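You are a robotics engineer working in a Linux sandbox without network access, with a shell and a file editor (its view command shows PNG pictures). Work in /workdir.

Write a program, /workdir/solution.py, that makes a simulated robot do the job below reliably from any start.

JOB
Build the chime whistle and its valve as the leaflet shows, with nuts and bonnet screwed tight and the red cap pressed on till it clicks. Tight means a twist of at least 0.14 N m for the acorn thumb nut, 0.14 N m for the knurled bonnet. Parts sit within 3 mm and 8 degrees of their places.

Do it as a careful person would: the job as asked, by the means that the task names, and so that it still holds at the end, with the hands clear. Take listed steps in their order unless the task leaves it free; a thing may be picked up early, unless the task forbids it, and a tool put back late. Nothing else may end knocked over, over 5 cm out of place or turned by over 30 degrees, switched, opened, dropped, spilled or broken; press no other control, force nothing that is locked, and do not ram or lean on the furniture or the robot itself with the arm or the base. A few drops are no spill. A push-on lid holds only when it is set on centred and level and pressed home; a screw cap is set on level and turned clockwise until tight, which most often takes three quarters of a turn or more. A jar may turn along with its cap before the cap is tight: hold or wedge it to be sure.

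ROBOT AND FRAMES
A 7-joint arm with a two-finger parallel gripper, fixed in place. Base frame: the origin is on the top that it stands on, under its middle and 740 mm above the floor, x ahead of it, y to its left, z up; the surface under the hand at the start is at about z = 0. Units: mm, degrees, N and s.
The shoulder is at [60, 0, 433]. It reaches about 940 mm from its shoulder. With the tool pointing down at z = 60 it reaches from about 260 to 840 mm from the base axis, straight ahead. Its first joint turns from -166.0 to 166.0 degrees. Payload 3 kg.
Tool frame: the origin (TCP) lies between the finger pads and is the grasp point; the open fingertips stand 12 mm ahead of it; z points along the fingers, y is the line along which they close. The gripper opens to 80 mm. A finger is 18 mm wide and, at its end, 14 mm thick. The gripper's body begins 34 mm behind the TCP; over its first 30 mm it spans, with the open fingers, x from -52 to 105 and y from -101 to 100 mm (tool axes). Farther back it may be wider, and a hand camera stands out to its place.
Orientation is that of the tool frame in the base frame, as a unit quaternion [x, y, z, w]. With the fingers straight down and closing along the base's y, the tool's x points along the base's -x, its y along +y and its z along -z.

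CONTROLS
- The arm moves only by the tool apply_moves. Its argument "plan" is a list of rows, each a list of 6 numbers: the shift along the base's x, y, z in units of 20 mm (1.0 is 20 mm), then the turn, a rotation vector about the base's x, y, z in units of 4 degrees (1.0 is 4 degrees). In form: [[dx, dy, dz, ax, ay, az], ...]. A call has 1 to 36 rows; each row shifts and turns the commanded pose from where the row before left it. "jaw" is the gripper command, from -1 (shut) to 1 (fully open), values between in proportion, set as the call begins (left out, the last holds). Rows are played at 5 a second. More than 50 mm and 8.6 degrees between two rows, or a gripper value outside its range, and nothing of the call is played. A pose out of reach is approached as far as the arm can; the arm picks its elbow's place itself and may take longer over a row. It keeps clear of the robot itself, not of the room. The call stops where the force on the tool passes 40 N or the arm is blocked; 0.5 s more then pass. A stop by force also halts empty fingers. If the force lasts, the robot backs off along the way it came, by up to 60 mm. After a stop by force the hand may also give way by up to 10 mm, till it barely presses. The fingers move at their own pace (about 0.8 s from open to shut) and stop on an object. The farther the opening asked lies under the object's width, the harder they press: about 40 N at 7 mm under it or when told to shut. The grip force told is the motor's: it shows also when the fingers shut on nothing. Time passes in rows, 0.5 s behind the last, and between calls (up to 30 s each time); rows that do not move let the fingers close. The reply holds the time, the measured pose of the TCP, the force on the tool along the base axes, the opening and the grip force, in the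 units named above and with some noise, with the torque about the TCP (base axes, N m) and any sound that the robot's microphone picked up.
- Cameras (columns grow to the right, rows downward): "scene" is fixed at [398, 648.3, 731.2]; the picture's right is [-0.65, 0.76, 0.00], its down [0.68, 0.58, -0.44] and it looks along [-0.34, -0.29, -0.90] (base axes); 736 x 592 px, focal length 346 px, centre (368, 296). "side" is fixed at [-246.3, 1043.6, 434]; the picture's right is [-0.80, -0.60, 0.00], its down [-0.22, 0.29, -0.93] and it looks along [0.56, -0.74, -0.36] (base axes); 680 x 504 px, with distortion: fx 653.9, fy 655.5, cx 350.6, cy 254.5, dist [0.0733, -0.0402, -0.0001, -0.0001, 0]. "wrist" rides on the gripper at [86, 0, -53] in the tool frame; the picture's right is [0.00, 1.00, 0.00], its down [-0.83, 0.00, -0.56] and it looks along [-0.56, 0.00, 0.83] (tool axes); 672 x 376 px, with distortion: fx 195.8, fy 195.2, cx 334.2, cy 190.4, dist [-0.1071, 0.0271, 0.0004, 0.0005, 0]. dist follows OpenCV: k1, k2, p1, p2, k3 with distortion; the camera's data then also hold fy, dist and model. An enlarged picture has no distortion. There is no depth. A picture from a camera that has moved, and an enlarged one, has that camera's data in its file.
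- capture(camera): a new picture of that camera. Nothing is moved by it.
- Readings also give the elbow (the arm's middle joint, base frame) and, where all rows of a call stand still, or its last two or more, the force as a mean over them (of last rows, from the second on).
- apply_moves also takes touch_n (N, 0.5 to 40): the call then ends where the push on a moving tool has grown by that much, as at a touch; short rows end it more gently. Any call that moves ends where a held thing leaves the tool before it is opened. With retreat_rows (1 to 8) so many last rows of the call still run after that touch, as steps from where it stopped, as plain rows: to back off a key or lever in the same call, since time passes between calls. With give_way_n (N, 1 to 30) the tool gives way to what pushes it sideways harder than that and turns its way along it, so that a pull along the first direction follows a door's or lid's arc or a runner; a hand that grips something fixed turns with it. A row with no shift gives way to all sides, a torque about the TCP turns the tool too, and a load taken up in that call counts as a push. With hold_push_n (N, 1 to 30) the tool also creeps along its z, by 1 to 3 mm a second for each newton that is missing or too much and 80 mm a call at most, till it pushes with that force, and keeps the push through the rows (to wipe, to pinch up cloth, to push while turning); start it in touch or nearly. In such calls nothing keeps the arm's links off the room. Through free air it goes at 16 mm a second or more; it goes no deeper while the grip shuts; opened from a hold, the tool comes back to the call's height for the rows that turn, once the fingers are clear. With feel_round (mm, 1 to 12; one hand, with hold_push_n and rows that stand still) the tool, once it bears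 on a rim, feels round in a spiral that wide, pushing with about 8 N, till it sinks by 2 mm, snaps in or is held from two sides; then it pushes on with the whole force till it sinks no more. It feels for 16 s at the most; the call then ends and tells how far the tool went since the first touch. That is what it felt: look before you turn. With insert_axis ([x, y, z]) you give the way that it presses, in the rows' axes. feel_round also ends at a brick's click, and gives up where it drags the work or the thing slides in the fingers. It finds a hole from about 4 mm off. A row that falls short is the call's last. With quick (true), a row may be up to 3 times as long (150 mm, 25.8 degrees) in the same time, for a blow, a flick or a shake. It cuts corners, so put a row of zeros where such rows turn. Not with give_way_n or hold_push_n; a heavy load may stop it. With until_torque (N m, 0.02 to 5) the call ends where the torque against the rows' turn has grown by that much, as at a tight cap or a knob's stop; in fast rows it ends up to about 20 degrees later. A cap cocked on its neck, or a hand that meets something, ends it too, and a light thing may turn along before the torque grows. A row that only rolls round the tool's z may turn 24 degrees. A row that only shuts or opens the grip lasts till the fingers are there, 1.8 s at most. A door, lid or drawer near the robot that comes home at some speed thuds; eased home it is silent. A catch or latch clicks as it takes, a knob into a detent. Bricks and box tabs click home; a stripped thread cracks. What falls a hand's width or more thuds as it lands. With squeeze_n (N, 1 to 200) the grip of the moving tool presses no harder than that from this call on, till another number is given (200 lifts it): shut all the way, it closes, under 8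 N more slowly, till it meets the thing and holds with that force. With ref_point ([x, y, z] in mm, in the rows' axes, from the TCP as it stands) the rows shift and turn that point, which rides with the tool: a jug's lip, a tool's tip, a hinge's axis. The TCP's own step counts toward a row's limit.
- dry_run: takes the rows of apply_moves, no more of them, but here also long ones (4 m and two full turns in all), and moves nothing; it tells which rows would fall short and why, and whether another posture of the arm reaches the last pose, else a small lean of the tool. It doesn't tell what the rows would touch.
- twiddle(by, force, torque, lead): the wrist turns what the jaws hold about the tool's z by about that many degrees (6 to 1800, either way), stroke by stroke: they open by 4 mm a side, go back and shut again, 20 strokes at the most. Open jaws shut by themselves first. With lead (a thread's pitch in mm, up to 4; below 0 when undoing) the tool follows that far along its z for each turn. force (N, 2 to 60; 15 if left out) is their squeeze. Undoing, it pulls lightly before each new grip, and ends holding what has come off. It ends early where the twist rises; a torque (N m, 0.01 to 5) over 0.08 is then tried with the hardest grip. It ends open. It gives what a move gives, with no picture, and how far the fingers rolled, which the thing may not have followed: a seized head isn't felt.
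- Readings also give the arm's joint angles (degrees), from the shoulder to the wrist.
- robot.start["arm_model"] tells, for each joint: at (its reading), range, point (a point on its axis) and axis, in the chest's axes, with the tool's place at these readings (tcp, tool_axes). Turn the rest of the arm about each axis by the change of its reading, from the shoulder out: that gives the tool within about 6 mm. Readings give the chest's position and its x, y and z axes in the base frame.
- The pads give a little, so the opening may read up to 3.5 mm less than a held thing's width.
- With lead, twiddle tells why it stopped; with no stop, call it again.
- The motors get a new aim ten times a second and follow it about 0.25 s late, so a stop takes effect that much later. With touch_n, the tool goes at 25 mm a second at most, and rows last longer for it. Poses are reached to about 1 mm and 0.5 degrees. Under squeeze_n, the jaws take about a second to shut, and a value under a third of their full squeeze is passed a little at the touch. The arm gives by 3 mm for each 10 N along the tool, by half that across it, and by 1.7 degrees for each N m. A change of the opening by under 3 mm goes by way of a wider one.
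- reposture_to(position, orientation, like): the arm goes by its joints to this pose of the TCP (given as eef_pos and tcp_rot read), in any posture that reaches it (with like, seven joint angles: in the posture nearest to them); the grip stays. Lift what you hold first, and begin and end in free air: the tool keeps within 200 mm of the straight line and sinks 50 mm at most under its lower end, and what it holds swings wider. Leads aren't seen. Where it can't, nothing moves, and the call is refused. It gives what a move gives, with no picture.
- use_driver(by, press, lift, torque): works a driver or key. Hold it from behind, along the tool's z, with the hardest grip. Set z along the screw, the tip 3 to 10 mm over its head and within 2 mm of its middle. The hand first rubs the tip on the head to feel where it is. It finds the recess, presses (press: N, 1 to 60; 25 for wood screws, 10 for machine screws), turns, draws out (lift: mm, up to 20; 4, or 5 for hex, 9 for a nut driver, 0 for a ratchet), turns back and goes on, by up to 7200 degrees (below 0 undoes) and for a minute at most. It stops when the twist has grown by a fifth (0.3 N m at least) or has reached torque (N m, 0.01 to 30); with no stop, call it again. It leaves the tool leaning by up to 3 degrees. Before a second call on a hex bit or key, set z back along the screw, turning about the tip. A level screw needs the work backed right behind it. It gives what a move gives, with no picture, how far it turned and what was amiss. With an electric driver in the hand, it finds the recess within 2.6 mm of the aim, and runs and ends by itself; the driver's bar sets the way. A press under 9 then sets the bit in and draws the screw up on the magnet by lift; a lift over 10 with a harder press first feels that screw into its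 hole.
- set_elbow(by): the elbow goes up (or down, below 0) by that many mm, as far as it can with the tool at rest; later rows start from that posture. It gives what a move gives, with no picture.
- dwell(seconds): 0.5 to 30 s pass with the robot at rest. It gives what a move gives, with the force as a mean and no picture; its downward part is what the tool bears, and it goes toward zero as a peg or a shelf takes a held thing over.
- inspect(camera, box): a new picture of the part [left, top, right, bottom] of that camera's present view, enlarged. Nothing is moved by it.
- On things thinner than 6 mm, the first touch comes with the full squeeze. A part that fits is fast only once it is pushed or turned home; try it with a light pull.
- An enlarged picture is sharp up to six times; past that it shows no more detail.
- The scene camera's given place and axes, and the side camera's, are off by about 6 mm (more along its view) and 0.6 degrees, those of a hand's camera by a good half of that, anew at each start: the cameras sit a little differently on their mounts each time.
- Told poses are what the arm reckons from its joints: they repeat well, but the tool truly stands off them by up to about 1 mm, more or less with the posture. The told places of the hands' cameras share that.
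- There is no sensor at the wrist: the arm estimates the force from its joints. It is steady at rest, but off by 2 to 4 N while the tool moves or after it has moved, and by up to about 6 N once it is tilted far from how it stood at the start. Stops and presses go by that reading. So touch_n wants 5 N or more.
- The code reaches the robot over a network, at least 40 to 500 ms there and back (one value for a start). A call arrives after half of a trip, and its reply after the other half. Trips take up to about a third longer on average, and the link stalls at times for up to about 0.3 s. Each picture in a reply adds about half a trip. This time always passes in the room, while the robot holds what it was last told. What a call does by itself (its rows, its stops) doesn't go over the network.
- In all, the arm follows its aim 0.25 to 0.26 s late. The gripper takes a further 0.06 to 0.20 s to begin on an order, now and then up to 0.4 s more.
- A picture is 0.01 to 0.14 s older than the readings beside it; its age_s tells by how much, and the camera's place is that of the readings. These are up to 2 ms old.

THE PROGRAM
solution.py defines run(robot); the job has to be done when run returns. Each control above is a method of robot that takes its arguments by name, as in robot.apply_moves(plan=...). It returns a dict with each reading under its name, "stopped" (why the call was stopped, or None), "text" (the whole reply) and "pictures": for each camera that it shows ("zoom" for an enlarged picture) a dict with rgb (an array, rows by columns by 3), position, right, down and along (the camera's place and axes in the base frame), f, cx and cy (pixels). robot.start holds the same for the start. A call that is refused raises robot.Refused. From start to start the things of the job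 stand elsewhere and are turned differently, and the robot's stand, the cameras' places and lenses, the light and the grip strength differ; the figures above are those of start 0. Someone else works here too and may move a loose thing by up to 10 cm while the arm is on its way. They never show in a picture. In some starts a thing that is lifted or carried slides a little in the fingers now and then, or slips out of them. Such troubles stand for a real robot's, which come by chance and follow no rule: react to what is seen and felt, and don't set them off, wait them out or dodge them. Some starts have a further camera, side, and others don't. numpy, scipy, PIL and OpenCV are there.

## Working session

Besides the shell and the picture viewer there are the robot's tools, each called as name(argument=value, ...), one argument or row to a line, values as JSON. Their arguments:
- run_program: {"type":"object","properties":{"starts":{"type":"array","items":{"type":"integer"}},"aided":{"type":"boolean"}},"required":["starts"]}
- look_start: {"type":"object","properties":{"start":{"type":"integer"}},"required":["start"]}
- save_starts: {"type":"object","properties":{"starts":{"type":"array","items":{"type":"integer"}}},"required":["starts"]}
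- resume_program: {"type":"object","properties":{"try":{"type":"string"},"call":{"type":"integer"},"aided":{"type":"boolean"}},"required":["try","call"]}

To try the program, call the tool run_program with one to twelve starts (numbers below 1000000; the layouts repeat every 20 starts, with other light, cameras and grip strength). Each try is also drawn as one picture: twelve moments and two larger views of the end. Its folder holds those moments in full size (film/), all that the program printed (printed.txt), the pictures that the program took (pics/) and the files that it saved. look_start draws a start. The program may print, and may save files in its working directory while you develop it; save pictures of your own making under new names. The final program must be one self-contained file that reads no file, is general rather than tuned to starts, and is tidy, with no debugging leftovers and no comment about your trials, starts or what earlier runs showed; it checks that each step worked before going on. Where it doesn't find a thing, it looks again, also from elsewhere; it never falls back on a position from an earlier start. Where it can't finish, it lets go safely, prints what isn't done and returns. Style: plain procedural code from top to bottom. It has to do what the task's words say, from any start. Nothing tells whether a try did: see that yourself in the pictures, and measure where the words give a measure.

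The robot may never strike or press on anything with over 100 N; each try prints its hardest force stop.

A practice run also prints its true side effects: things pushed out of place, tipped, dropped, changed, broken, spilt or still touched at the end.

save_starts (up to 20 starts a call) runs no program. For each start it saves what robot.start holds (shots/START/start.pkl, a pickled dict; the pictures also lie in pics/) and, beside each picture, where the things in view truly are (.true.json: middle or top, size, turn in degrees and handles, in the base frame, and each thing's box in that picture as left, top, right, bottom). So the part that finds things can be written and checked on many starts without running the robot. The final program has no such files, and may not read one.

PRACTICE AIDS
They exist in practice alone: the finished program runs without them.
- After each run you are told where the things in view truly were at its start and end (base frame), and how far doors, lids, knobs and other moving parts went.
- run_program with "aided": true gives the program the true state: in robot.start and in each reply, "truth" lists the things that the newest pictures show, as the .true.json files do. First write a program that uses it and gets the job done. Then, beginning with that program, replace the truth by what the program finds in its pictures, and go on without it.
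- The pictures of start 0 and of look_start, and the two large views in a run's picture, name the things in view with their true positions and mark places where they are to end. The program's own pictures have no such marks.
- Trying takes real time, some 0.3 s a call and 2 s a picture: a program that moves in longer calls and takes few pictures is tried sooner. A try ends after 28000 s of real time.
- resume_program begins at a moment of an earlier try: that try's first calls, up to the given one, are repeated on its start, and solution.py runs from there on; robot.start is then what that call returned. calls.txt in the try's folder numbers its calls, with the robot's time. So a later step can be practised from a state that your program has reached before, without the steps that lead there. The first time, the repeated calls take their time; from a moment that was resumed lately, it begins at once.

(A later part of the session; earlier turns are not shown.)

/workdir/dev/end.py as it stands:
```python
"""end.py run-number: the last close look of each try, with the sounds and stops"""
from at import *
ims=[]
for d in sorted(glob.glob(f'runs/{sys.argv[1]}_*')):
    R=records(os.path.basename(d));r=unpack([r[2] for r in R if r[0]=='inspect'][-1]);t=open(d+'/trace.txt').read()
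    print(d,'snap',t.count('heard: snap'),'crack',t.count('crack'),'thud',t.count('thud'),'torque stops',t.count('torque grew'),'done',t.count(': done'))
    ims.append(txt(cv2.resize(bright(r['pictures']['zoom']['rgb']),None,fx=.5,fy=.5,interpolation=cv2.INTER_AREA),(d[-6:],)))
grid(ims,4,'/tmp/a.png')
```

```bash
cd /workdir; cat src/50_motion.py src/55_survey.py
```

```text
# ---------------------------------------------------------------- moving and looking

class Trouble(Exception):
    """A step did not go as planned."""


class NoWay(Trouble):
    """No way was found for a move, and nothing has moved."""


SETBACKS = (Trouble, ValueError, cv2.error)  # the latter two where a picture shows nothing that can be fitted


def note(cell, reply):
    cell['p'], cell['R'] = np.array(reply['eef_pos'], float), Rotation.from_quat(reply['tcp_rot']).as_matrix()
    cell['joints'], cell['opening'] = np.array(reply['joint angles'], float), reply['opening']
    cell['aim'], cell['gripping'] = (cell['p'], cell['R']), reply['grasp_force'] > 5


def send(cell, control, **arguments):
    """Calls a control, takes its readings in, and notices when a held part has gone."""
    try:
        reply = getattr(cell['robot'], control)(**arguments)
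    except cell['robot'].Refused as reason:
        raise NoWay(f'{control} was refused ({reason})')
    cell['clicked'] |= any(sound in str(reply.get('heard')) for sound in ('snap', 'click'))
    if 'eef_pos' in reply:
        note(cell, reply)
        hold = cell['held']
        if hold is not None and cell['opening'] < 1.5:
            cell['held'], cell['lost'] = None, (hold['name'], cell['p'])
            raise Trouble(f"the {hold['name']} slipped out of the fingers")
        if hold is not None and not hold.get('unsure') and abs(cell['opening'] - hold['gap']) > 2.5:
            hold['unsure'] = True
            raise Trouble(f"the {hold['name']} has shifted in the fingers")
    return reply


def slide(cell, p, R=None, speed=120.0, rest=1, **options):
    """Moves the tool along a straight line, at about speed mm/s, and lets it come to rest."""
    start, start_R = cell['aim']
    R = start_R if R is None else R
    shift, twist = p - start, spin_of(R @ start_R.T)
    count = int(np.clip(np.ceil(max(np.linalg.norm(shift) * 5 / speed, np.linalg.norm(twist) / 8)), 1, 36 - rest))
    row = np.concatenate([shift / 20, twist / 4]) / count
    reply = send(cell, 'apply_moves', plan=[row.tolist()] * count + [[0.0] * 6] * rest, **options)
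    if not reply['stopped'] and np.linalg.norm(cell['p'] - p) < 5:
        cell['aim'] = p, R
    elif "row's line" in (reply['stopped'] or ''):
        cell['aim'] = start + unit(shift) * np.dot(cell['p'] - start, unit(shift)), R
    return reply


def go(cell, p, R=None, speed=120.0, **options):
    """A straight move through free air that has to arrive."""
    reply = slide(cell, p, R, speed, **options)
    if not reply['stopped'] and 3 < np.linalg.norm(cell['p'] - p) < 8:
        cell['aim'] = cell['p'], cell['aim'][1]
        reply = slide(cell, p, R, speed, **options)
    if reply['stopped'] or np.linalg.norm(cell['p'] - p) > 3:
        raise Trouble(f"a move fell short ({reply['stopped']})")


def set_jaws(cell, opening, **options):
    return slide(cell, *cell['aim'], rest=0, jaw=float(np.clip(opening / 40 - 1, -1, 1)), **options)


def carried(cell, p, R):
    return np.zeros((0, 3)) if cell['held'] is None else p + surface(cell['held']) @ R.T


def lowest(cell, p, R):
    """The height of the lowest point of the hand and of what it holds."""
    return np.vstack([p + hand_model(80)[1] @ R.T, carried(cell, p, R)])[:, 2].min()


def pose_is_clear(cell, room, p, R, margin):
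    load = carried(cell, p, R)[::5]
    if len(load) and min(block_distance(room, load).min(), cdist(load, room[1][::3]).min(initial=99)) < margin:
        return False
    return hand_clearance(room, p, R, cell['opening']) > margin


def sweep_is_clear(cell, room, first, last, floor=100, margin=14):
    """Whether the hand stays above a floor, and all stays clear, as the joints go from one posture to another."""
    postures = np.linspace(first, last, int(np.abs(last - first).max() / min(5, margin / 2)) + 3)
    origins, frames = forward(postures)
    return arm_clearance(room, postures).min() > 0 and all(
        lowest(cell, p, R) > floor and pose_is_clear(cell, room, p, R, margin) for p, R in zip(origins[1:, -1], frames[1:, -1]))


def raised(cell, room, p, R, posture, height):
    """A place in the open from which nothing of the hand hangs below height, reached from p on a free line,
    and the posture there; or None."""
    rise = height - lowest(cell, p, R)
    if rise < 10 and pose_is_clear(cell, room, p, R, 16):
        return p, posture
    inward = heading(SHOULDER - p)
    for slant, side in [(0, 0)] + [(slant, side) for slant in (22, 48) for side in (180, 0, 120, -120, 60, -60)]:
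        top = p + max(rise, 40) * pointing(inward + side, slant) / np.cos(np.radians(slant))
        after = posture_after(room, posture, top, R) if pose_is_clear(cell, room, top, R, 16) else None
        if after is not None and after[3] > 28 and all(pose_is_clear(cell, room, q, R, 0) for q in np.linspace(p, top, 6)[1:]):
            return top, after
    return None


def freed(cell, room, p, R, posture, height):
    """As raised, but where no straight line will do, gives no place and a posture to go to by the joints."""
    found = raised(cell, room, p, R, posture, height)
    if found is None and pose_is_clear(cell, room, p, R, 6):
        others = posture + np.random.default_rng(0).normal(size=(2000, 7)) * [22, 14, 22, 12, 25, 18, 25]
        others = others[np.all((others > LIMITS[:, 0]) & (others < LIMITS[:, 1]), 1)]
        places, frames = (column[:, -1] for column in forward(others))
        up = places[:, 2] + (hand_model(80)[1] @ frames[:, 2].T).min(0) > height + 15
        for k in np.flatnonzero(up)[np.argsort(np.linalg.norm(others[up] - posture, axis=1))[:30]]:
            if (lowest(cell, places[k], frames[k]) > height and pose_is_clear(cell, room, places[k], frames[k], 16)
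                    and sweep_is_clear(cell, room, posture, others[k], lowest(cell, p, R) - 3, 6)):
                return None, others[k]
    return found


def swing(cell, posture):
    """Goes to a posture by the joints, in stretches that stay close to the way that was checked."""
    first = cell['joints']
    done, stretch = 0.0, 1 / max(1, np.ceil(np.max(np.abs(posture - first) / [65, 50, 70, 50, 90, 70, 200])))
    while done < 0.999:
        like = first + min(done + stretch, 1) * (posture - first)
        origins, frames = forward(like)
        try:
            reply = send(cell, 'reposture_to', position=origins[-1].tolist(), like=like.tolist(),
                         orientation=Rotation.from_matrix(frames[-1]).as_quat().tolist())
        except NoWay:
            if stretch * np.abs(posture - first).max() > 12:
                stretch /= 2
                continue
            reply = slide(cell, origins[-1], frames[-1], rest=0)
        if reply['stopped']:
            raise Trouble(f"the arm was stopped ({reply['stopped']})")
        done, cell['aim'] = done + stretch, (origins[-1], frames[-1])


def route(cell, room, p, R, posture):
    """A way by the joints from a place above the hand to one above a pose: both places and the postures on it."""
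    for lifted in (raised, freed):
        starts, ends = ([found for height in (110, 180, 250, 330) if (found := lifted(cell, room, *pose, height))]
                        for pose in ((cell['p'], cell['R'], cell['joints']), (p, R, posture)))
        for shares in ((), (0.5,), (0.1, 0.9), (0, 1)):
            for k in range(max(len(starts), len(ends)) if starts and ends else 0):
                (start, first), (end, last) = starts[min(k, len(starts) - 1)], ends[min(k, len(ends) - 1)]
                stops = [first] + [TUCKED + (first + share * (last - first)) * [1, 0, 0, 0, 0, 0, 1] for share in shares] + [last]
                if all(sweep_is_clear(cell, room, a, b) for a, b in zip(stops, stops[1:])):
                    return start, end, stops[start is not None:] + [posture] * (end is None)
    raise NoWay('no free way there')


def travel(cell, p, R, posture, rest=2, opening=None):
    """Goes up, across above everything, and down to a pose in free air, setting the fingers at the last."""
    room = room_of(cell)
    jaws = {} if opening is None else dict(jaw=opening / 40 - 1)
    if np.trace(R.T @ cell['R']) > 2.9 and np.linalg.norm(p - cell['p']) < 120:
        after = posture_after(room, cell['joints'], p, R)
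        if after is not None and np.abs(posture - after).max() < 12 and all(
                pose_is_clear(cell, room, q, R, 8) for q in np.linspace(cell['p'], p, 6)[1:]):
            return go(cell, p, R, speed=160, rest=2, **jaws)
    start, end, stops = route(cell, room, p, R, posture)
    if start is not None and np.linalg.norm(start - cell['p']) > 5:
        slide(cell, start, speed=160, rest=0)
    for stop in stops:
        swing(cell, stop)
    if rest or end is not None and np.linalg.norm(end - p) > 5:
        go(cell, p, R, speed=160, rest=rest, **jaws)


def camera_at(cell, p, R):
    """The wrist camera as it would stand with the tool at a pose."""
    offset, axes = cell['mount']
    return correct(dict(cell['lens'], told_p=p + R @ offset, told_R=axes @ R.T, tool=(p, R, cell['opening'])), cell['error'])


def photograph(cell, box=None):
    if box is None:
        view = as_view(send(cell, 'capture', camera='wrist')['pictures']['wrist'])
    else:
        view = as_view(send(cell, 'inspect', camera='wrist', box=[int(round(v)) for v in box])['pictures']['zoom'])
    offset, axes = cell['mount']
    R = view['told_R'].T @ axes
    view['tool'] = (view['told_p'] - R @ offset, R, cell['opening'])
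    return correct(view, cell['error'])


def look_at(cell, points, pad):
    """An enlarged picture from the wrist of the points and pad mm around them."""
    pixels = project(camera_at(cell, cell['p'], cell['R']), (points[:, None] + pad * np.vstack([np.eye(3), -np.eye(3)])).reshape(-1, 3))
    size = np.array(cell['lens']['rgb'].shape[1::-1])
    low = np.clip(pixels.min(0), 0, size - 40)
    return photograph(cell, [*low, *np.clip(pixels.max(0), low + 40, size)])
# ---------------------------------------------------------------- surveying the table

def look_around(cell, azimuths, reach):
    """Wide pictures from high above the table."""
    views = []
    for azimuth in sorted(azimuths, reverse=heading(cell['p'] - SHOULDER) > 0):
        p, R = SHOULDER * [1, 1, 0] + turn(2, azimuth) @ [reach, 0, 430], tool_frame(azimuth + 180, 14)
        swing(cell, posture_for(room_of(cell), p, R, cell['joints'])[0])
        views.append(photograph(cell))
    return views


def manifold_points(cell):
    return placed(cell['manifold'], np.vstack([corners(*PLATE), list(STUDS.values())]))


def calibrate(cell):
    """Measures the manifold from several sides, and with it how the camera sits on the hand."""
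    pose, room, views = cell['manifold'], room_of(cell), []
    outline_points = np.vstack([manifold_points(cell), placed(pose, [(92, 0, 140)])])
    for side, along in ((90, 0), (180, -70), (180, 70), (270, 0))[::1 if cell['joints'][6] < -45 else -1]:
        R = tool_frame(heading(pose - SHOULDER) + side)
        for z in (205, 245, 290):
            p = placed(pose, [along, 0, z]) + 15 * R[:, 0]
            found = posture_for(room, p, R, cell['joints'])
            if found and hand_clearance(room, p, R, 80) > 22:
                travel(cell, p, R, found[0])
                views.append(look_at(cell, outline_points, 14))
                break
    fits = [fit_manifold(cell, views, pose + [0, 0, flip], [6, 6, 3, 0.01, 3, 3, 8, 0.4, 0.4, 0.4], [10, 8, 6, 4, 3, 2, 1.5, 1, 0.7, 0.5, 0.4])
            for flip in (0, 180)]
    values, support, _ = max(fits, key=lambda fit: fit[1])
    if support < 0.45:
        raise Trouble('the manifold could not be measured')
    cell['manifold'], cell['error'] = values[:3], values[4:]


def survey_furniture(cell):
    """Finds the manifold, the leaflet, the wall and the boards."""
    views = []
    for azimuths, reach in (((-60, 0, 60), 350), ((-90, -30, 30, 90), 400)):
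        views += look_around(cell, azimuths, reach)
        cell['green'] = table_colour(views)
        cell['manifold'] = find_manifold(cell, views, near(SHOULDER, 850), 0.7)
        if cell['manifold'] is not None:
            break
    else:
        raise Trouble('the manifold was not found')
    find_furniture(cell, views)
    calibrate(cell)
    for view in views:
        correct(view, cell['error'])
    find_furniture(cell, views)
    cell['boards'] = [fit_board(views, board, [8, 8, 3], [8, 5, 3, 2, 1.5]) for board in cell['boards']]
    return views


def specks(cell, views):
    """A map of where wide pictures show small things of the parts' colours."""
    tint = np.minimum(sum(from_above(cell, views, colour, 15) for colour in COLOURS), 1)
    beside = box_distance(relative(cell['manifold'], np.dstack([MAP, np.zeros(MAP.shape[:2])])), *PLATE) > 12
    return (0.02 + cv2.morphologyEx(tint, cv2.MORPH_TOPHAT, disc(13)) * cv2.erode(cell['table'], disc(7))) * beside


def in_sight(room, spot, eye):
    """Whether neither the furniture nor the robot's own column stands between a spot and the eye."""
    ray = spot + np.linspace(0.12, 0.9, 24)[:, None] * (eye - spot)
    return block_distance(room, ray).min() > 3 and np.linalg.norm((ray - SHOULDER)[:, :2], axis=1).min() > 110


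def stand_over(cell, spot, distance):
    """Brings the camera to look aslant at a spot, from a side that it has not yet been seen from."""
    room, ways = room_of(cell), []
    earlier = [eye - spot for target, eye in cell['looks'] if np.linalg.norm(target - spot) < 130]
    for azimuth in heading(spot - SHOULDER) + np.arange(0, 360, 30):
        for slant in (28, 15, 42):
            R, eye = tool_frame(azimuth, 18 - slant), spot + distance * pointing(azimuth, slant)
            p = eye - R @ cell['mount'][0]
            if in_sight(room, spot, eye) and hand_clearance(room, p, R, 80) > 20:
                found = posture_for(room, p, R, cell['joints'], 0.006)
                if found and found[1] < 12:
                    repeats = sum(3 * np.exp(-angle_between(eye - spot, other) / 25) for other in earlier)
                    ways.append((found[1] + abs(slant - 28) / 12 + repeats, p, R, found[0]))
    for _, p, R, posture in sorted(ways, key=lambda way: way[0])[:4]:
        try:
            travel(cell, p, R, posture, rest=0)
        except NoWay:
            continue
        cell['looks'].append((spot, p + R @ cell['mount'][0]))
        return True
    return False


def merge(cell, part):
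    """Enters a newly seen part, unless one that was seen better stands in its place."""
    rivals = [other for other in cell['loose'] if overlap(part, other)]
    if all(other['merit'] < part['merit'] for other in rivals):
        cell['loose'] = [other for other in cell['loose'] if not overlap(part, other)] + [part]


def overlap(part, other):
    cores = [thing['foot'] + np.linspace(0.15, 0.85, 7)[:, None] * SHAPES[thing['name']]['height'] * thing['axis'] for thing in (part, other)]
    return cdist(*cores).min() < 0.33 * sum(SHAPES[thing['name']]['grips'][0][1] for thing in (part, other)) + 2


def explain(cell, view):
    """Lays a picture out, forgets the parts that have gone from it and strikes out those surely in it."""
    cell['boards'] = [fit_board([view], board, [3, 3, 0.3], [3, 2, 1.5, 1]) for board in cell['boards']]
    flat, kept = flatten(cell, view), []
    for part in cell['loose']:
        seen, filled, _ = coverage(flat, part) if in_picture(view, project(view, middle(part)), -150) else (0, 1, 0)
        if seen < 0.7 or filled > 0.55 * SHAPES[part['name']]['filled']:
            kept += [part]
    cell['loose'], flat['shown'] = kept, flat['known']
    for part in kept:
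        if part['merit'] > SURE and in_picture(view, project(view, middle(part)), -150):
            account_for(flat, part)
    return flat


def examine(cell, box):
    """Looks at a part of the camera's field, and closely at whatever is new there. Gives a map of what was seen."""
    flat = explain(cell, photograph(cell, box))
    for colour in COLOURS:
        for blob in blobs(flat, colour)[:9]:
            if (blob * flat['known']).sum() > 0.5 * blob.sum():
                spots = flat['origin'] + np.argwhere(blob)[::5, ::-1]
                close = explain(cell, look_at(cell, np.column_stack([spots, np.zeros(len(spots))]), 30))
                for part in parts_in(cell, close):
                    if part['seen'] > 0.6:
                        merge(cell, part)
                    if part['seen'] > 0.85:
                        account_for(flat, part)
    return sample(cv2.blur(flat['shown'], (31, 31)), MAP - flat['origin'])


def missing(cell, names):
    """Whether any part of these names is still to be found. Where one is, doubles become doubtful."""
    known = [part['name'] for part in cell['built'] + [part for part in cell['loose'] if part['merit'] > SURE]]
    spare = {name: known.count(name) - sum(step['name'] == name for step in STEPS) for name in SHAPES}
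    if all(spare[name] >= 0 for name in names):
        return False
    for part in cell['loose']:
        if spare[part['name']] > 0:
            part['merit'] = min(part['merit'], SURE)
    return True


def search(cell, names, interest, looks):
    """Looks over the table, where it is of most interest first, until the named parts are accounted for."""
    table = cell['table'] * near(SHOULDER, 900) * ~near(SHOULDER, 110)
    interest, first = interest * table, len(cell['looks'])
    for _ in range(looks):
        if not missing(cell, names):
            return
        worth = cv2.GaussianBlur(interest, (0, 0), 80 / MAP_STEP) * table
        doubt = 0.6 * worth.max()
        for part in cell['loose']:
            tries = sum(np.linalg.norm(spot - part['foot']) < 60 for spot, _ in cell['looks'][first:])
            worth += (SURE - 0.2 < part['merit'] <= SURE) * doubt * 0.4 ** tries * near(part['foot'], 8)
        spot = np.append(MAP.reshape(-1, 2)[worth.argmax()], 15)
        seen = examine(cell, TILE) if stand_over(cell, spot, 350) else 0
        interest = interest * (1 - 0.9 * seen) * (1 - 0.5 * near(spot, 100))
```

```bash
cd /workdir; cat src/65_take.py src/70_fit.py
```

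```text
# ---------------------------------------------------------------- taking a part

def rise(cell, height=120):
    """Lifts the hand straight up, slowly at first, until nothing of it hangs below height or the arm gets cramped."""
    p, R = cell['aim']
    slide(cell, p + 20 * UP, R, speed=50, rest=0)
    ups = np.arange(max(height - lowest(cell, p, R), 25), 24, -15)
    slide(cell, p + next((up for up in ups if track(cell['joints'], p + up * UP, R) is not None), 25) * UP, rest=2)


def look_for(cell, name, spot):
    """Searches for a part that is not where it was: first round a spot, then all over the table."""
    away = np.linalg.norm(MAP - spot[:2], axis=2)
    search(cell, [name], np.exp(-(away / 120) ** 2) + 0.15 * np.exp(-away / 250), 4)
    if missing(cell, [name]) and not any(part['name'] == name and part['merit'] > SURE - 0.15 for part in cell['loose']):
        rise(cell, 250)
        search(cell, [name], specks(cell, look_around(cell, (-70, 0, 70), 350)) + 0.1 * np.exp(-away / 250), 9)


def sharpen(flat, part):
    """Fits a resting part once more, by its edges alone and from starts all round it."""
    ground = surface(part)[:, 2].min()
    starts = [(size * np.append(way, 0), 0) for size, ways in ((0, CIRCLE[:1]), (2.5, CIRCLE[::3])) for way in ways]
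    starts += [(np.zeros(3), angle) for angle in (-5, 5) if part['axis'][2] < 0.99]
    fits = [fit_resting(flat, part['name'], middle(part) * [1, 1, 0] + shift, turn(2, angle) @ part['axis'], ground, FINE_SPANS) for shift, angle in starts]
    return max(fits, key=lambda fit: fit[1] - 0.01 * np.linalg.norm(middle(fit[0]) - middle(part)))[0]


def confirm(cell, part):
    """Looks closely at a loose part. Gives it as it is seen now, or None if it is not there."""
    cell['loose'] = [other for other in cell['loose'] if other is not part]
    flat = explain(cell, look_at(cell, surface(part), 20))
    fits = [settle(cell, flat, part['name'], part['axis'], middle(part) * [1, 1, 0], spans) for spans in ((3, 2) + FINE_SPANS[:5], FINE_SPANS[1:5])]
    expected = max(fits, key=lambda fit: fit['likeness'])
    if expected['likeness'] > SURE + 0.15:
        found = [dict(expected, merit=expected['likeness'])]
    else:
        found = [new for new in parts_in(cell, flat) if new['seen'] > 0.6]
        found += [dict(expected, merit=expected['likeness'] - 0.05)] * (int(expected['likeness'] > SURE - 0.1 and expected['seen'] > 0.15))
    for new in found:
        merge(cell, new)
    same = [new for new in cell['loose'] if any(new is other for other in found) and new['name'] == part['name'] and new['merit'] > SURE - 0.15]
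    seen = min(same, key=lambda new: np.linalg.norm(middle(new) - middle(part)), default=None)
    if seen is not None and SHAPES[seen['name']]['colour'] == 'steel':
        seen.update(sharpen(flat, seen))
    return seen


def approach(cell, part, step):
    """Brings the hand over a part and checks that it is as expected. Gives the part and its grasp."""
    for _ in range(4):
        plan = plan_pick(cell, part, step, anyhow=step is None)
        if plan is None:
            return part, None
        cell['tried'].append((plan['p'], plan['R']))
        try:
            travel(cell, plan['p'] + HOVER * plan['way'], plan['R'], plan['posture'], opening=plan['opening'])
        except NoWay:
            continue
        seen = confirm(cell, part)
        if seen is None:
            cell['lost'] = part['name'], middle(part)
            raise Trouble(f"the {part['name']} is not where it was")
        R = spin(np.degrees(np.cross(part['axis'], seen['axis']))) @ plan['R']
        p = seen['foot'] - R @ plan['hold'].get('open', plan['hold'])['foot']
        alike = angle_between(part['axis'], seen['axis']) < 9 and np.linalg.norm(p - plan['p']) < 9
        if alike and hand_clearance(room_of(cell, seen, False), p, R, plan['opening']) > 0:
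            return seen, dict(plan, p=p, R=R)
        part = seen
        cell['tried'].pop()
    raise Trouble(f"the {part['name']} could not be approached")


def fit_held(view, hold, spans):
    """Fits the held part to a picture, in the tool frame."""
    p, R, _ = view['tool']
    part, support = fit_part([view], dict(hold, foot=p + R @ hold['foot'], axis=R @ hold['axis']), [2, 0.4, 2, 0.2, 2, 0.2], spans, R)
    return dict(hold, foot=(part['foot'] - p) @ R, axis=part['axis'] @ R, support=support)


def find_held(cell, view, expected, pitches):
    """Finds the held part in a picture, though it may have slid in the fingers or pitched about them."""
    (p, R, _), unmoved = view['tool'], fit_held(view, expected, FINE_SPANS)
    fits = [(unmoved['support'], unmoved)]
    across = unit(np.cross([0, 1, 0], middle(expected) - cell['mount'][0]))
    for pitch in pitches:
        axis = turn(1, pitch) @ expected['axis']
        foot = expected['pivot'] + turn(1, pitch) @ (expected['foot'] - expected['pivot'])
        shift = np.dot(best_shift(view, *outline(SHAPES[expected['name']], p + R @ foot, R @ axis, view['p']), 8) @ R, across)
        for way in (axis, np.cross([0, 1, 0], axis)):
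            slid = way * shift / np.copysign(max(abs(np.dot(way, across)), 0.4), np.dot(way, across))
            other = fit_held(view, dict(expected, foot=foot + slid, axis=axis), (2.5, 2) + FINE_SPANS)
            fits.append((other['support'] - 0.05 - abs(pitch) / 250, other))
    return max(fits, key=lambda fit: fit[0])[1]


def take(cell, part, plan):
    """Grips a part, notes how it looks in the fingers, and lifts it."""
    go(cell, plan['p'] + 16 * plan['way'], plan['R'], rest=0)
    slide(cell, plan['p'], speed=25, rest=2, touch_n=10)
    short = np.linalg.norm(cell['p'] - plan['p'])
    if short < 2.5:
        set_jaws(cell, 0)
    cell['loose'] = [other for other in cell['loose'] if other is not part]
    if short >= 2.5 or not -3.5 < cell['opening'] - plan['hold']['width'] < 1.5:
        set_jaws(cell, plan['opening'])
        slide(cell, cell['p'] + 50 * plan['way'])
        cell['lost'] = part['name'], middle(part)
        raise Trouble(f"the {part['name']} was not gripped")
    foot, axis = plan['p'] + plan['R'] @ plan['hold']['foot'], plan['R'] @ plan['hold']['axis']
    hold = dict(plan['hold'], foot=(foot - cell['p']) @ cell['R'], axis=axis @ cell['R'], gap=cell['opening'])
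    view = look_at(cell, surface(dict(part, foot=foot, axis=axis)), 9)
    hold['look'] = find_held(cell, view, hold, (0,))
    # The camera tells a sideways offset well, and a small one across its line of sight only for a leaning part.
    offset = middle(hold['look']) - middle(hold)
    across = unit(np.cross([0, 1, 0], middle(hold) - cell['mount'][0]))
    level = unit(np.cross([0, 1, 0], UP @ cell['R']))
    if hold['look']['support'] > 0.4:
        hold['foot'] = hold['foot'] + offset * [0, 1, 0]
        if abs(np.dot(across, hold['axis'])) < 0.5:
            hold['foot'] += across * np.dot(across, offset)
        elif abs(np.dot(across, offset)) > 1.5 and abs(np.dot(across, level)) > 0.4:
            hold['foot'] += level * np.dot(across, offset) / np.dot(across, level)
    cell['held'] = hold
    go(cell, plan['p'] + HOVER * plan['way'], rest=0)


def check_hold(cell):
    """Looks whether the held part has slid in the fingers, and allows for it. Tells by how many mm."""
    hold = cell['held']
    before, view = hold['look'], look_at(cell, carried(cell, cell['p'], cell['R']), 9)
    now = find_held(cell, view, before, ())
    if now['support'] < 0.8 * before['support']:
        now = find_held(cell, view, before, (0, -12, 12, -28, 28))
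    if now['support'] < 0.55 * before['support']:
        hold['unsure'] = True
        raise Trouble(f"the {hold['name']} has shifted in the fingers")
    slid = np.abs(surface(now) - surface(before)).max()
    if slid > 0.8:
        hold.update(foot=hold['foot'] + now['foot'] - before['foot'], axis=unit(hold['axis'] + now['axis'] - before['axis']), look=now)
    return slid


def let_go(cell, spare=8):
    hold, cell['held'] = cell['held'], None
    set_jaws(cell, max(hold['width'], cell['opening']) + spare)


def set_down(cell, tilt):
    """Puts the held part down on free ground and finds out how it has come to rest."""
    name, plan = cell['held']['name'], plan_setting_down(cell, tilt)
    if plan is None:
        raise NoWay(f'no room to put the {name} down')
    cell['tried'].append((plan['p'], plan['R']))
    travel(cell, plan['p'] + HOVER * UP, plan['R'], plan['posture'], rest=0)
    go(cell, plan['p'] + 15 * UP, plan['R'], rest=0)
    slide(cell, plan['p'], speed=25, touch_n=8)
    let_go(cell, 10)
    rise(cell)
    cell['lost'] = name, plan['spot']


def lay_aside(cell, part):
    """Moves a part to free ground; one that stands on its head is laid on its side. Tells whether it could."""
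    part, plan = approach(cell, part, None)
    if plan is not None:
        take(cell, part, plan)
        tilt = angle_between(part['axis'], UP)
        set_down(cell, 90 if tilt > 160 else tilt)
    return plan is not None


def hemmed_in(cell, part):
    """Whether a part close to the manifold would be out of the hand's reach by the time that its turn comes."""
    due = max(k for k, step in enumerate(STEPS) if step['name'] == part['name'])
    if len(cell['built']) >= min(due, 9) or part['merit'] <= SURE or box_distance(relative(cell['manifold'], middle(part)), *BAR) > 220:
        return False
    if 'hemmed in' not in part:
        upright = part['axis'][2] > 0.99
        built = [dict(name=step['name'], axis=UP, foot=step['over'] * [1, 1, 0] + [0, side * upright, step['home']]) for step in STEPS[:due] for side in (-4, 4)]
        loose = [other for other in cell['loose'] if any(step['name'] == other['name'] for step in STEPS[due:])]
        part['hemmed in'] = plan_pick(dict(cell, built=built, loose=loose), part, None if upright else STEPS[due]) is None
    return part['hemmed in']


def fetch(cell, step):
    """Takes a step's part so that it can be put on, or else moves a part that is badly placed."""
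    name = step['name']
    for part in cell['loose']:
        if hemmed_in(cell, part) and lay_aside(cell, part):
            return
    candidates = [part for part in cell['loose'] if part['name'] == name]
    if not candidates:
        cell['lost'] = name, placed(cell['manifold'], np.zeros(3))
        raise Trouble(f'the {name} is not in sight')
    candidates.sort(key=lambda part: min(part['merit'], SURE + 0.1) + 0.1 * part['axis'][2] - np.linalg.norm(part['foot'] - cell['p']) / 1e4)
    for part in [other for other in candidates[::-1] if other['merit'] > SURE] or candidates[-1:]:
        part, plan = approach(cell, part, step)
        if plan is not None:
            return take(cell, part, plan)
    nearby = sorted(cell['loose'], key=lambda other: np.linalg.norm(middle(other) - middle(part)))
    if not any(lay_aside(cell, other) for other in nearby[:4] if np.linalg.norm(middle(other) - middle(part)) < 130):
        part['merit'], cell['lost'] = SURE - 0.18, (name, middle(part))
        raise Trouble(f'the {name} cannot be taken')
# ---------------------------------------------------------------- putting a part on

def refit_manifold(cell, view, pose, spans):
    keep = lambda view, points: ~hidden_by_hand(view, cell['held'], points)
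    values, support, _ = fit_manifold(cell, [view], pose, [4, 4, 2, 0.01] + [0.001] * 6, spans, keep)
    return values[:3], support


def track_manifold(cell):
    """Measures the manifold's place anew, and searches for it if it has gone. Tells by how many mm it has moved."""
    before = manifold_points(cell)
    pose, support = refit_manifold(cell, look_at(cell, before, 15), cell['manifold'], [3, 2, 1.5, 1, 0.7, 0.5, 0.4])
    for _ in range(4):
        if support > 0.5:
            cell['manifold'] = pose
            return np.linalg.norm(manifold_points(cell) - before, axis=1).max()
        rise(cell, 200)
        if stand_over(cell, placed(cell['manifold'], 60 * UP), 400):
            found = find_manifold(cell, [photograph(cell)], near(cell['manifold'], 160), 0.4)
            view = look_at(cell, before, 110)
            starts = [cell['manifold']] + ([] if found is None else [found, found + [0, 0, 180]])
            pose, support = max((refit_manifold(cell, view, start, [10, 8, 6, 4, 3, 2, 1.5, 1, 0.7]) for start in starts), key=lambda fit: fit[1])
            before = before + 1000 * UP * (support > 0.5)
    raise Trouble('the manifold was not found again')


def find_tip(cell, shape, foot, low, high):
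    """Where the axis of something upright on the manifold is, going by its edges between two heights."""
    foot = placed(cell['manifold'], foot)
    view = look_at(cell, foot * [1, 1, 0] + np.array([low * UP, high * UP]), shape['radius'] + 8)
    keep = lambda view, points: (points[:, 2] > low) & (points[:, 2] < high + 1) & ~hidden_by_hand(view, cell['held'], points)
    model = part_model(shape, lambda values: (foot + np.append(values, 0), UP), 0.5)
    values, support, _ = fit_edges([view], model, np.zeros(2), [1.5, 1.5], FINE_SPANS, keep)
    return (foot + np.append(values, 0)) * [1, 1, 0], support


def bring(cell, step):
    """Carries the held part to its seat and measures both. Gives the plan, with the seat's place."""
    for _ in range(4):
        plan = plan_placing(cell, room_of(cell), cell['held'], step)
        if plan is None:
            cell['held']['unsure'] = True
            raise Trouble(f"the {step['name']} cannot be put on as it is held")
        cell['tried'].append((plan['home'], plan['R']))
        try:
            travel(cell, plan['high'][0], plan['R'], plan['high'][1])
        except NoWay:
            continue
        if track_manifold(cell) > 5:
            continue
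        go(cell, plan['view'], plan['R'], rest=2)
        if check_hold(cell) > 4:
            continue
        plan['tip'], support = find_tip(cell, *step['onto'], step['over'][2] - step['bare'], step['over'][2])
        if support > 0.3:
            return plan
    raise Trouble(f"the seat of the {step['name']} could not be measured")


def lower_onto(cell, step, plan):
    """Lowers the held part onto its seat; where it lands on the rim, lifts it and feels for the hole."""
    hold = cell['held']
    R = upright_frame(hold, plan['azimuth'])
    first, last = plan['tip'] - R @ hold['foot'], placed(cell['manifold'], step['over']) * [1, 1, 0] - R @ hold['foot']
    last = last if step['name'] in ('plunger', 'bonnet', 'cap') else first
    goal = step['home'] + plan['drop'] - (3 if step['drop'] == 0 and step['name'] != 'plunger' else 0)
    go(cell, first + max(step['over'][2] + 12, (cell['p'] - first)[2]) * UP, R, rest=0)
    for offset in FEELERS @ turn(2, plan['azimuth']).T:
        go(cell, first + offset + (step['entry'] + 4) * UP, R, speed=90, rest=2)
        if offset.any() and check_hold(cell) > 2:
            break
        reply = slide(cell, first + offset + max(goal, step['entry'] - 7) * UP, speed=25, rest=0, touch_n=step['push']) if last is not first else None
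        if not (reply and reply['stopped']):
            slide(cell, last + offset + goal * UP, speed=25, touch_n=step['push'])
        if (cell['p'] - first)[2] < step['inside']:
            return
    raise Trouble(f"the {step['name']} does not go on")


def seated(cell, step, height):
    """Looks whether a step's part sits on its seat, with its foot at about that height."""
    part = dict(name=step['name'], axis=UP, foot=placed(cell['manifold'], step['over'] * [1, 1, 0] + height * UP))
    others = [(SHAPES[other['name']], placed(cell['manifold'], other['foot'])) for other in cell['built'] if other['step'] != step['title']]
    others = [(shape, foot) for shape, foot in others + [(FITTINGS[3][0], placed(cell['manifold'], FITTINGS[3][1]))]
              if np.linalg.norm((foot - part['foot'])[:2]) > 5 or foot[2] + shape['height'] < height + SHAPES[part['name']]['height'] - 3]

    def keep(view, points):
        return ~np.any([behind_part(shape, foot, UP, points, view['p']) for shape, foot in others], 0)
    for attempt in range(3):
        if attempt == 0 or stand_over(cell, middle(part), 190):
            view = look_at(cell, surface(part), 12)
            fits = [fit_part([view], dict(part, foot=part['foot'] + up * UP), [0.8, 0.8, 1.5, 1, 1, 0.01], FINE_SPANS, keep=keep) for up in (0, 2.5, -2.5)]
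            found, support = max(fits, key=lambda fit: fit[1])
            if support > 0.5 * SHAPES[part['name']]['crisp'] and abs(found['foot'][2] - height) < 4:
                return True
    return False


def enter_built(cell, step, height):
    cell['built'] = [part for part in cell['built'] if part['step'] != step['title']]
    cell['built'].append(dict(step=step['title'], name=step['name'], axis=UP, foot=step['over'] * [1, 1, 0] + height * UP))


def put_on(cell, step):
    """Puts the held part on its seat, lets go and sees that it has stayed there."""
    plan, cell['clicked'] = bring(cell, step), False
    lower_onto(cell, step, plan)
    if 'tight' in step:
        start_thread(cell, step)
    spot = cell['p']
    let_go(cell)
    rise(cell, max(step['over'][2], step['home'] + SHAPES[step['name']]['height']) + 20)
    if not seated(cell, step, step['home']):
        cell['lost'] = step['name'], spot
        raise Trouble(f"the {step['name']} is not on its seat")
    enter_built(cell, step, step['home'])
```

```bash
cd /workdir; cat src/80_screw.py src/90_run.py; dev/py dev/end.py 027
```

```text
# ---------------------------------------------------------------- screwing and pressing

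def sweep(cell, centre, angle, sink=0.0, rate=24, **options):
    """Turns the hand clockwise about the vertical line through a centre. Tells whether it was stopped."""
    p, R = cell['aim']
    rolling = R[2, 2] < -0.9995 and np.linalg.norm((p - centre)[:2]) < 0.01
    count = int(abs(angle) / min(rate, 24 if rolling else 8) - 0.001) + 1
    places = [swung(p, R, centre, angle * share)[0] - sink * share * UP for share in np.linspace(0, 1, count + 1)]
    rows = [np.append(shift / 20, (R[:, 2] if rolling else -UP) * angle / count / 4).tolist() for shift in np.diff(places, axis=0)]
    if send(cell, 'apply_moves', plan=[[0.0] * 6] * ('jaw' in options) + rows, **options)['stopped']:
        return True
    cell['aim'] = places[-1], swung(p, R, centre, angle)[1]
    return False


def start_thread(cell, step):
    """Gives the held part its first turn on the thread, pressing lightly."""
    p, R = cell['p'] - 1.2 * UP, upright_frame(cell['held'], heading(np.cross(UP, cell['R'][:, 1])))
    centre = p + R @ cell['held']['foot']
    slide(cell, p, R, rest=0)
    angle = turning_room(room_of(cell), p, R, centre, cell['held']['width'] + 8, cell['joints'], 1)[0]
    if angle > 0:
        sweep(cell, centre, min(angle, 200 if R[2, 2] < -0.95 else 90), rate=8 if R[2, 2] < -0.95 else 4)


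def resists(cell, step, plan):
    """Tries a nut or bonnet with short slow turns. Tells whether it stands up to the twist that counts as tight."""
    held = 0
    for _ in range(4):
        held += sweep(cell, plan['centre'], min(25, plan['span']), rate=5, jaw=-1, squeeze_n=SQUEEZE[step['name']], until_torque=TIGHT)
        set_jaws(cell, plan['opening'], squeeze_n=200)
        go(cell, *plan['pose'], rest=0)
        if held == 2:
            return True
    return False


def stroke(cell, step, plan, angle):
    """Grips a nut or bonnet, turns it by an angle, lets go and turns back. Once it is tight, the fingers slip on it."""
    (p, R), centre, sink = plan['pose'], plan['centre'], PITCH * angle / 360
    stopped = sweep(cell, centre, angle, sink, jaw=-1, squeeze_n=SQUEEZE[step['name']])
    if not -3.5 < cell['opening'] - SHAPES[step['name']]['grips'][0][1] < 2.5:
        cell['lost'] = cell['built'].pop()['name'], centre
        raise Trouble(f"the {step['name']} is not between the fingers")
    if stopped:
        set_jaws(cell, plan['opening'], squeeze_n=200)
        angle, sink = angle / 2 - spin_of(cell['R'] @ swung(p, R, centre, angle / 2)[1].T)[2], 0
        go(cell, *swung(p, R, centre, angle), rest=0)
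    if sweep(cell, centre, -angle, -sink, jaw=plan['opening'] / 40 - 1, squeeze_n=200):
        raise Trouble(f"the hand was stopped as it turned round the {step['name']}")
    part = cell['built'][-1]
    part['foot'] = part['foot'] - UP * min(PITCH * angle / 360, part['foot'][2] - step['tight'])


def tighten(cell, step):
    """Screws a started nut or bonnet down, stroke by stroke, until it is tight."""
    plan = plan_strokes(dict(cell, built=cell['built'][:-1]), step)
    if plan is None or plan['span'] < 20:
        raise Trouble(f"there is no room to turn the {step['name']}")
    p, R = plan['pose']
    cell['tried'].append((p, R))
    travel(cell, p + 50 * UP, R, plan['posture'], opening=plan['opening'] + 6)
    if track_manifold(cell) > 3:
        raise Trouble('the manifold has moved')
    shift = (placed(cell['manifold'], step['over']) - plan['centre']) * [1, 1, 0]
    plan.update(pose=(p + shift, R), centre=plan['centre'] + shift)
    go(cell, p + shift + 28 * UP, R, rest=0, jaw=plan['opening'] / 40 - 1)
    go(cell, p + shift, speed=25, touch_n=10)
    for turns in [(cell['built'][-1]['foot'][2] - step['tight']) / PITCH + 1.7] + [1] * 3:
        count = int(np.ceil(360 * turns / min(plan['span'], 275)))
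        for _ in range(count):
            stroke(cell, step, plan, 360 * turns / count)
        if resists(cell, step, plan):
            break
    else:
        raise Trouble(f"the {step['name']} does not get tight")
    rise(cell, 180)
    if not seated(cell, step, step['tight']):
        cell['lost'] = cell['built'].pop()['name'], plan['centre']
        raise Trouble(f"the {step['name']} is not down on its seat")


def press_home(cell, step):
    """Presses the cap down with the shut fingertips until it clicks."""
    room, ways = room_of(cell), []
    top = placed(cell['manifold'], step['over']) * [1, 1, 0] + (step['home'] + SHAPES['cap']['height'] + 12) * UP
    for R in tool_frame(np.arange(0, 360, 20)):
        found = posture_for(room, top, R, cell['joints'], 0.01, [top + 30 * UP])
        if found and hand_clearance(room_of(dict(cell, built=cell['built'][:-1])), top - 8 * UP, R, 6) > 0:
            ways.append((found[1] + tried_before(cell, top, R), R, found[0]))
    if not ways:
        raise Trouble('there is no room to press the cap')
    _, R, posture = min(ways, key=lambda way: way[0])
    cell['tried'].append((top, R))
    travel(cell, top + 30 * UP, R, posture, opening=0)
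    if track_manifold(cell) > 2:
        raise Trouble('the manifold has moved')
    for force in (25, 31):
        if not cell['clicked']:
            go(cell, top + 10 * UP, rest=2)
            slide(cell, top - 16 * UP, speed=10, touch_n=force)
    rise(cell, 170)
    if not seated(cell, step, step['home']):
        cell['lost'] = cell['built'].pop()['name'], top
        raise Trouble('the cap is not on its stem')
    if not cell['clicked']:
        raise Trouble('the cap has not clicked')
# ---------------------------------------------------------------- the job

def recover(cell, step):
    """Gets the hand clear after a setback, and finds a part that has gone astray."""
    if cell['held'] is None and 1.5 < cell['opening'] < 45 and cell['gripping']:
        set_jaws(cell, cell['opening'] + 7, squeeze_n=200)
    if lowest(cell, cell['p'], cell['R']) < 160:
        rise(cell, 170)
    hold = cell['held']
    if hold is not None and (hold.get('unsure') or hold['name'] != step['name']):
        hold['unsure'] = True
        set_down(cell, 0 if abs(lean_of(hold)) < 35 else SHAPES[hold['name']]['rest'])
    if cell['lost'] is not None:
        (name, spot), cell['lost'] = cell['lost'], None
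        set_jaws(cell, 80)
        at_seat = name == step['name'] and np.linalg.norm((spot - placed(cell['manifold'], step['over']))[:2]) < 25
        if at_seat and stand_over(cell, placed(cell['manifold'], step['over']), 260):
            track_manifold(cell)
            if any(seated(cell, step, step[height]) for height in ('home', 'tight') if height in step):
                return enter_built(cell, step, step['home'])
        look_for(cell, name, spot)


def carry_out(cell, step):
    """Does one step of the leaflet, trying again after a setback."""
    cell['tried'], cell['clicked'] = [], False
    for attempt in range(20):
        try:
            if attempt:
                recover(cell, step)
            if not any(part['step'] == step['title'] for part in cell['built']):
                if cell['held'] is None:
                    fetch(cell, step)
                if cell['held'] is None:
                    continue
                put_on(cell, step)
            if 'tight' in step:
                tighten(cell, step)
            if step['name'] == 'cap' and not cell['clicked']:
                press_home(cell, step)
            return
        except SETBACKS as trouble:
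            print(f"{step['title']}: {trouble}")
    raise Trouble(f"the {step['title']} could not be fitted")


def stand_clear(cell):
    """Puts down whatever is still held and leaves the hand open, well above the work."""
    for _ in range(3):
        try:
            if cell['held'] is None and cell['gripping']:
                set_jaws(cell, cell['opening'] + 7, squeeze_n=200)
            rise(cell, 200)
            if cell['held'] is not None:
                cell['held']['unsure'] = True
                set_down(cell, 0 if abs(lean_of(cell['held'])) < 35 else SHAPES[cell['held']['name']]['rest'])
            return set_jaws(cell, 80)
        except SETBACKS as trouble:
            print(f'While standing clear: {trouble}')


def new_cell(robot):
    """All that the program knows about the robot and its surroundings."""
    cell = dict(robot=robot, error=np.zeros(6), manifold=None, wall=None, leaflet=None, boards=[],
                loose=[], built=[], held=None, lost=None, looks=[], tried=[], clicked=False)
    note(cell, robot.start)
    view = cell['lens'] = as_view(robot.start['pictures']['wrist'])
    cell['mount'] = (view['told_p'] - cell['p']) @ cell['R'], view['told_R'] @ cell['R']
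    return cell


def run(robot):
    cell, steps = new_cell(robot), list(STEPS)
    try:
        views = survey_furniture(cell)
        search(cell, list(SHAPES), specks(cell, views), 10)
        while steps:
            carry_out(cell, steps[0])
            print(f"{steps.pop(0)['title']}: done")
    except SETBACKS as trouble:
        print(f"Stopping: {trouble}. Not done: {', '.join(step['title'] for step in steps)}.")
    stand_clear(cell)
runs/027_start207 snap 1 crack 0 thud 1 torque stops 8 done 16
runs/027_start208 snap 0 crack 0 thud 0 torque stops 8 done 15
runs/027_start209 snap 1 crack 0 thud 1 torque stops 8 done 16
runs/027_start210 snap 1 crack 0 thud 0 torque stops 8 done 16
runs/027_start212 snap 1 crack 0 thud 0 torque stops 8 done 16
runs/027_start214 snap 1 crack 0 thud 0 torque stops 8 done 16
runs/027_start215 snap 1 crack 0 thud 0 torque stops 9 done 16
runs/027_start226 snap 0 crack 0 thud 0 torque stops 0 done 0
```

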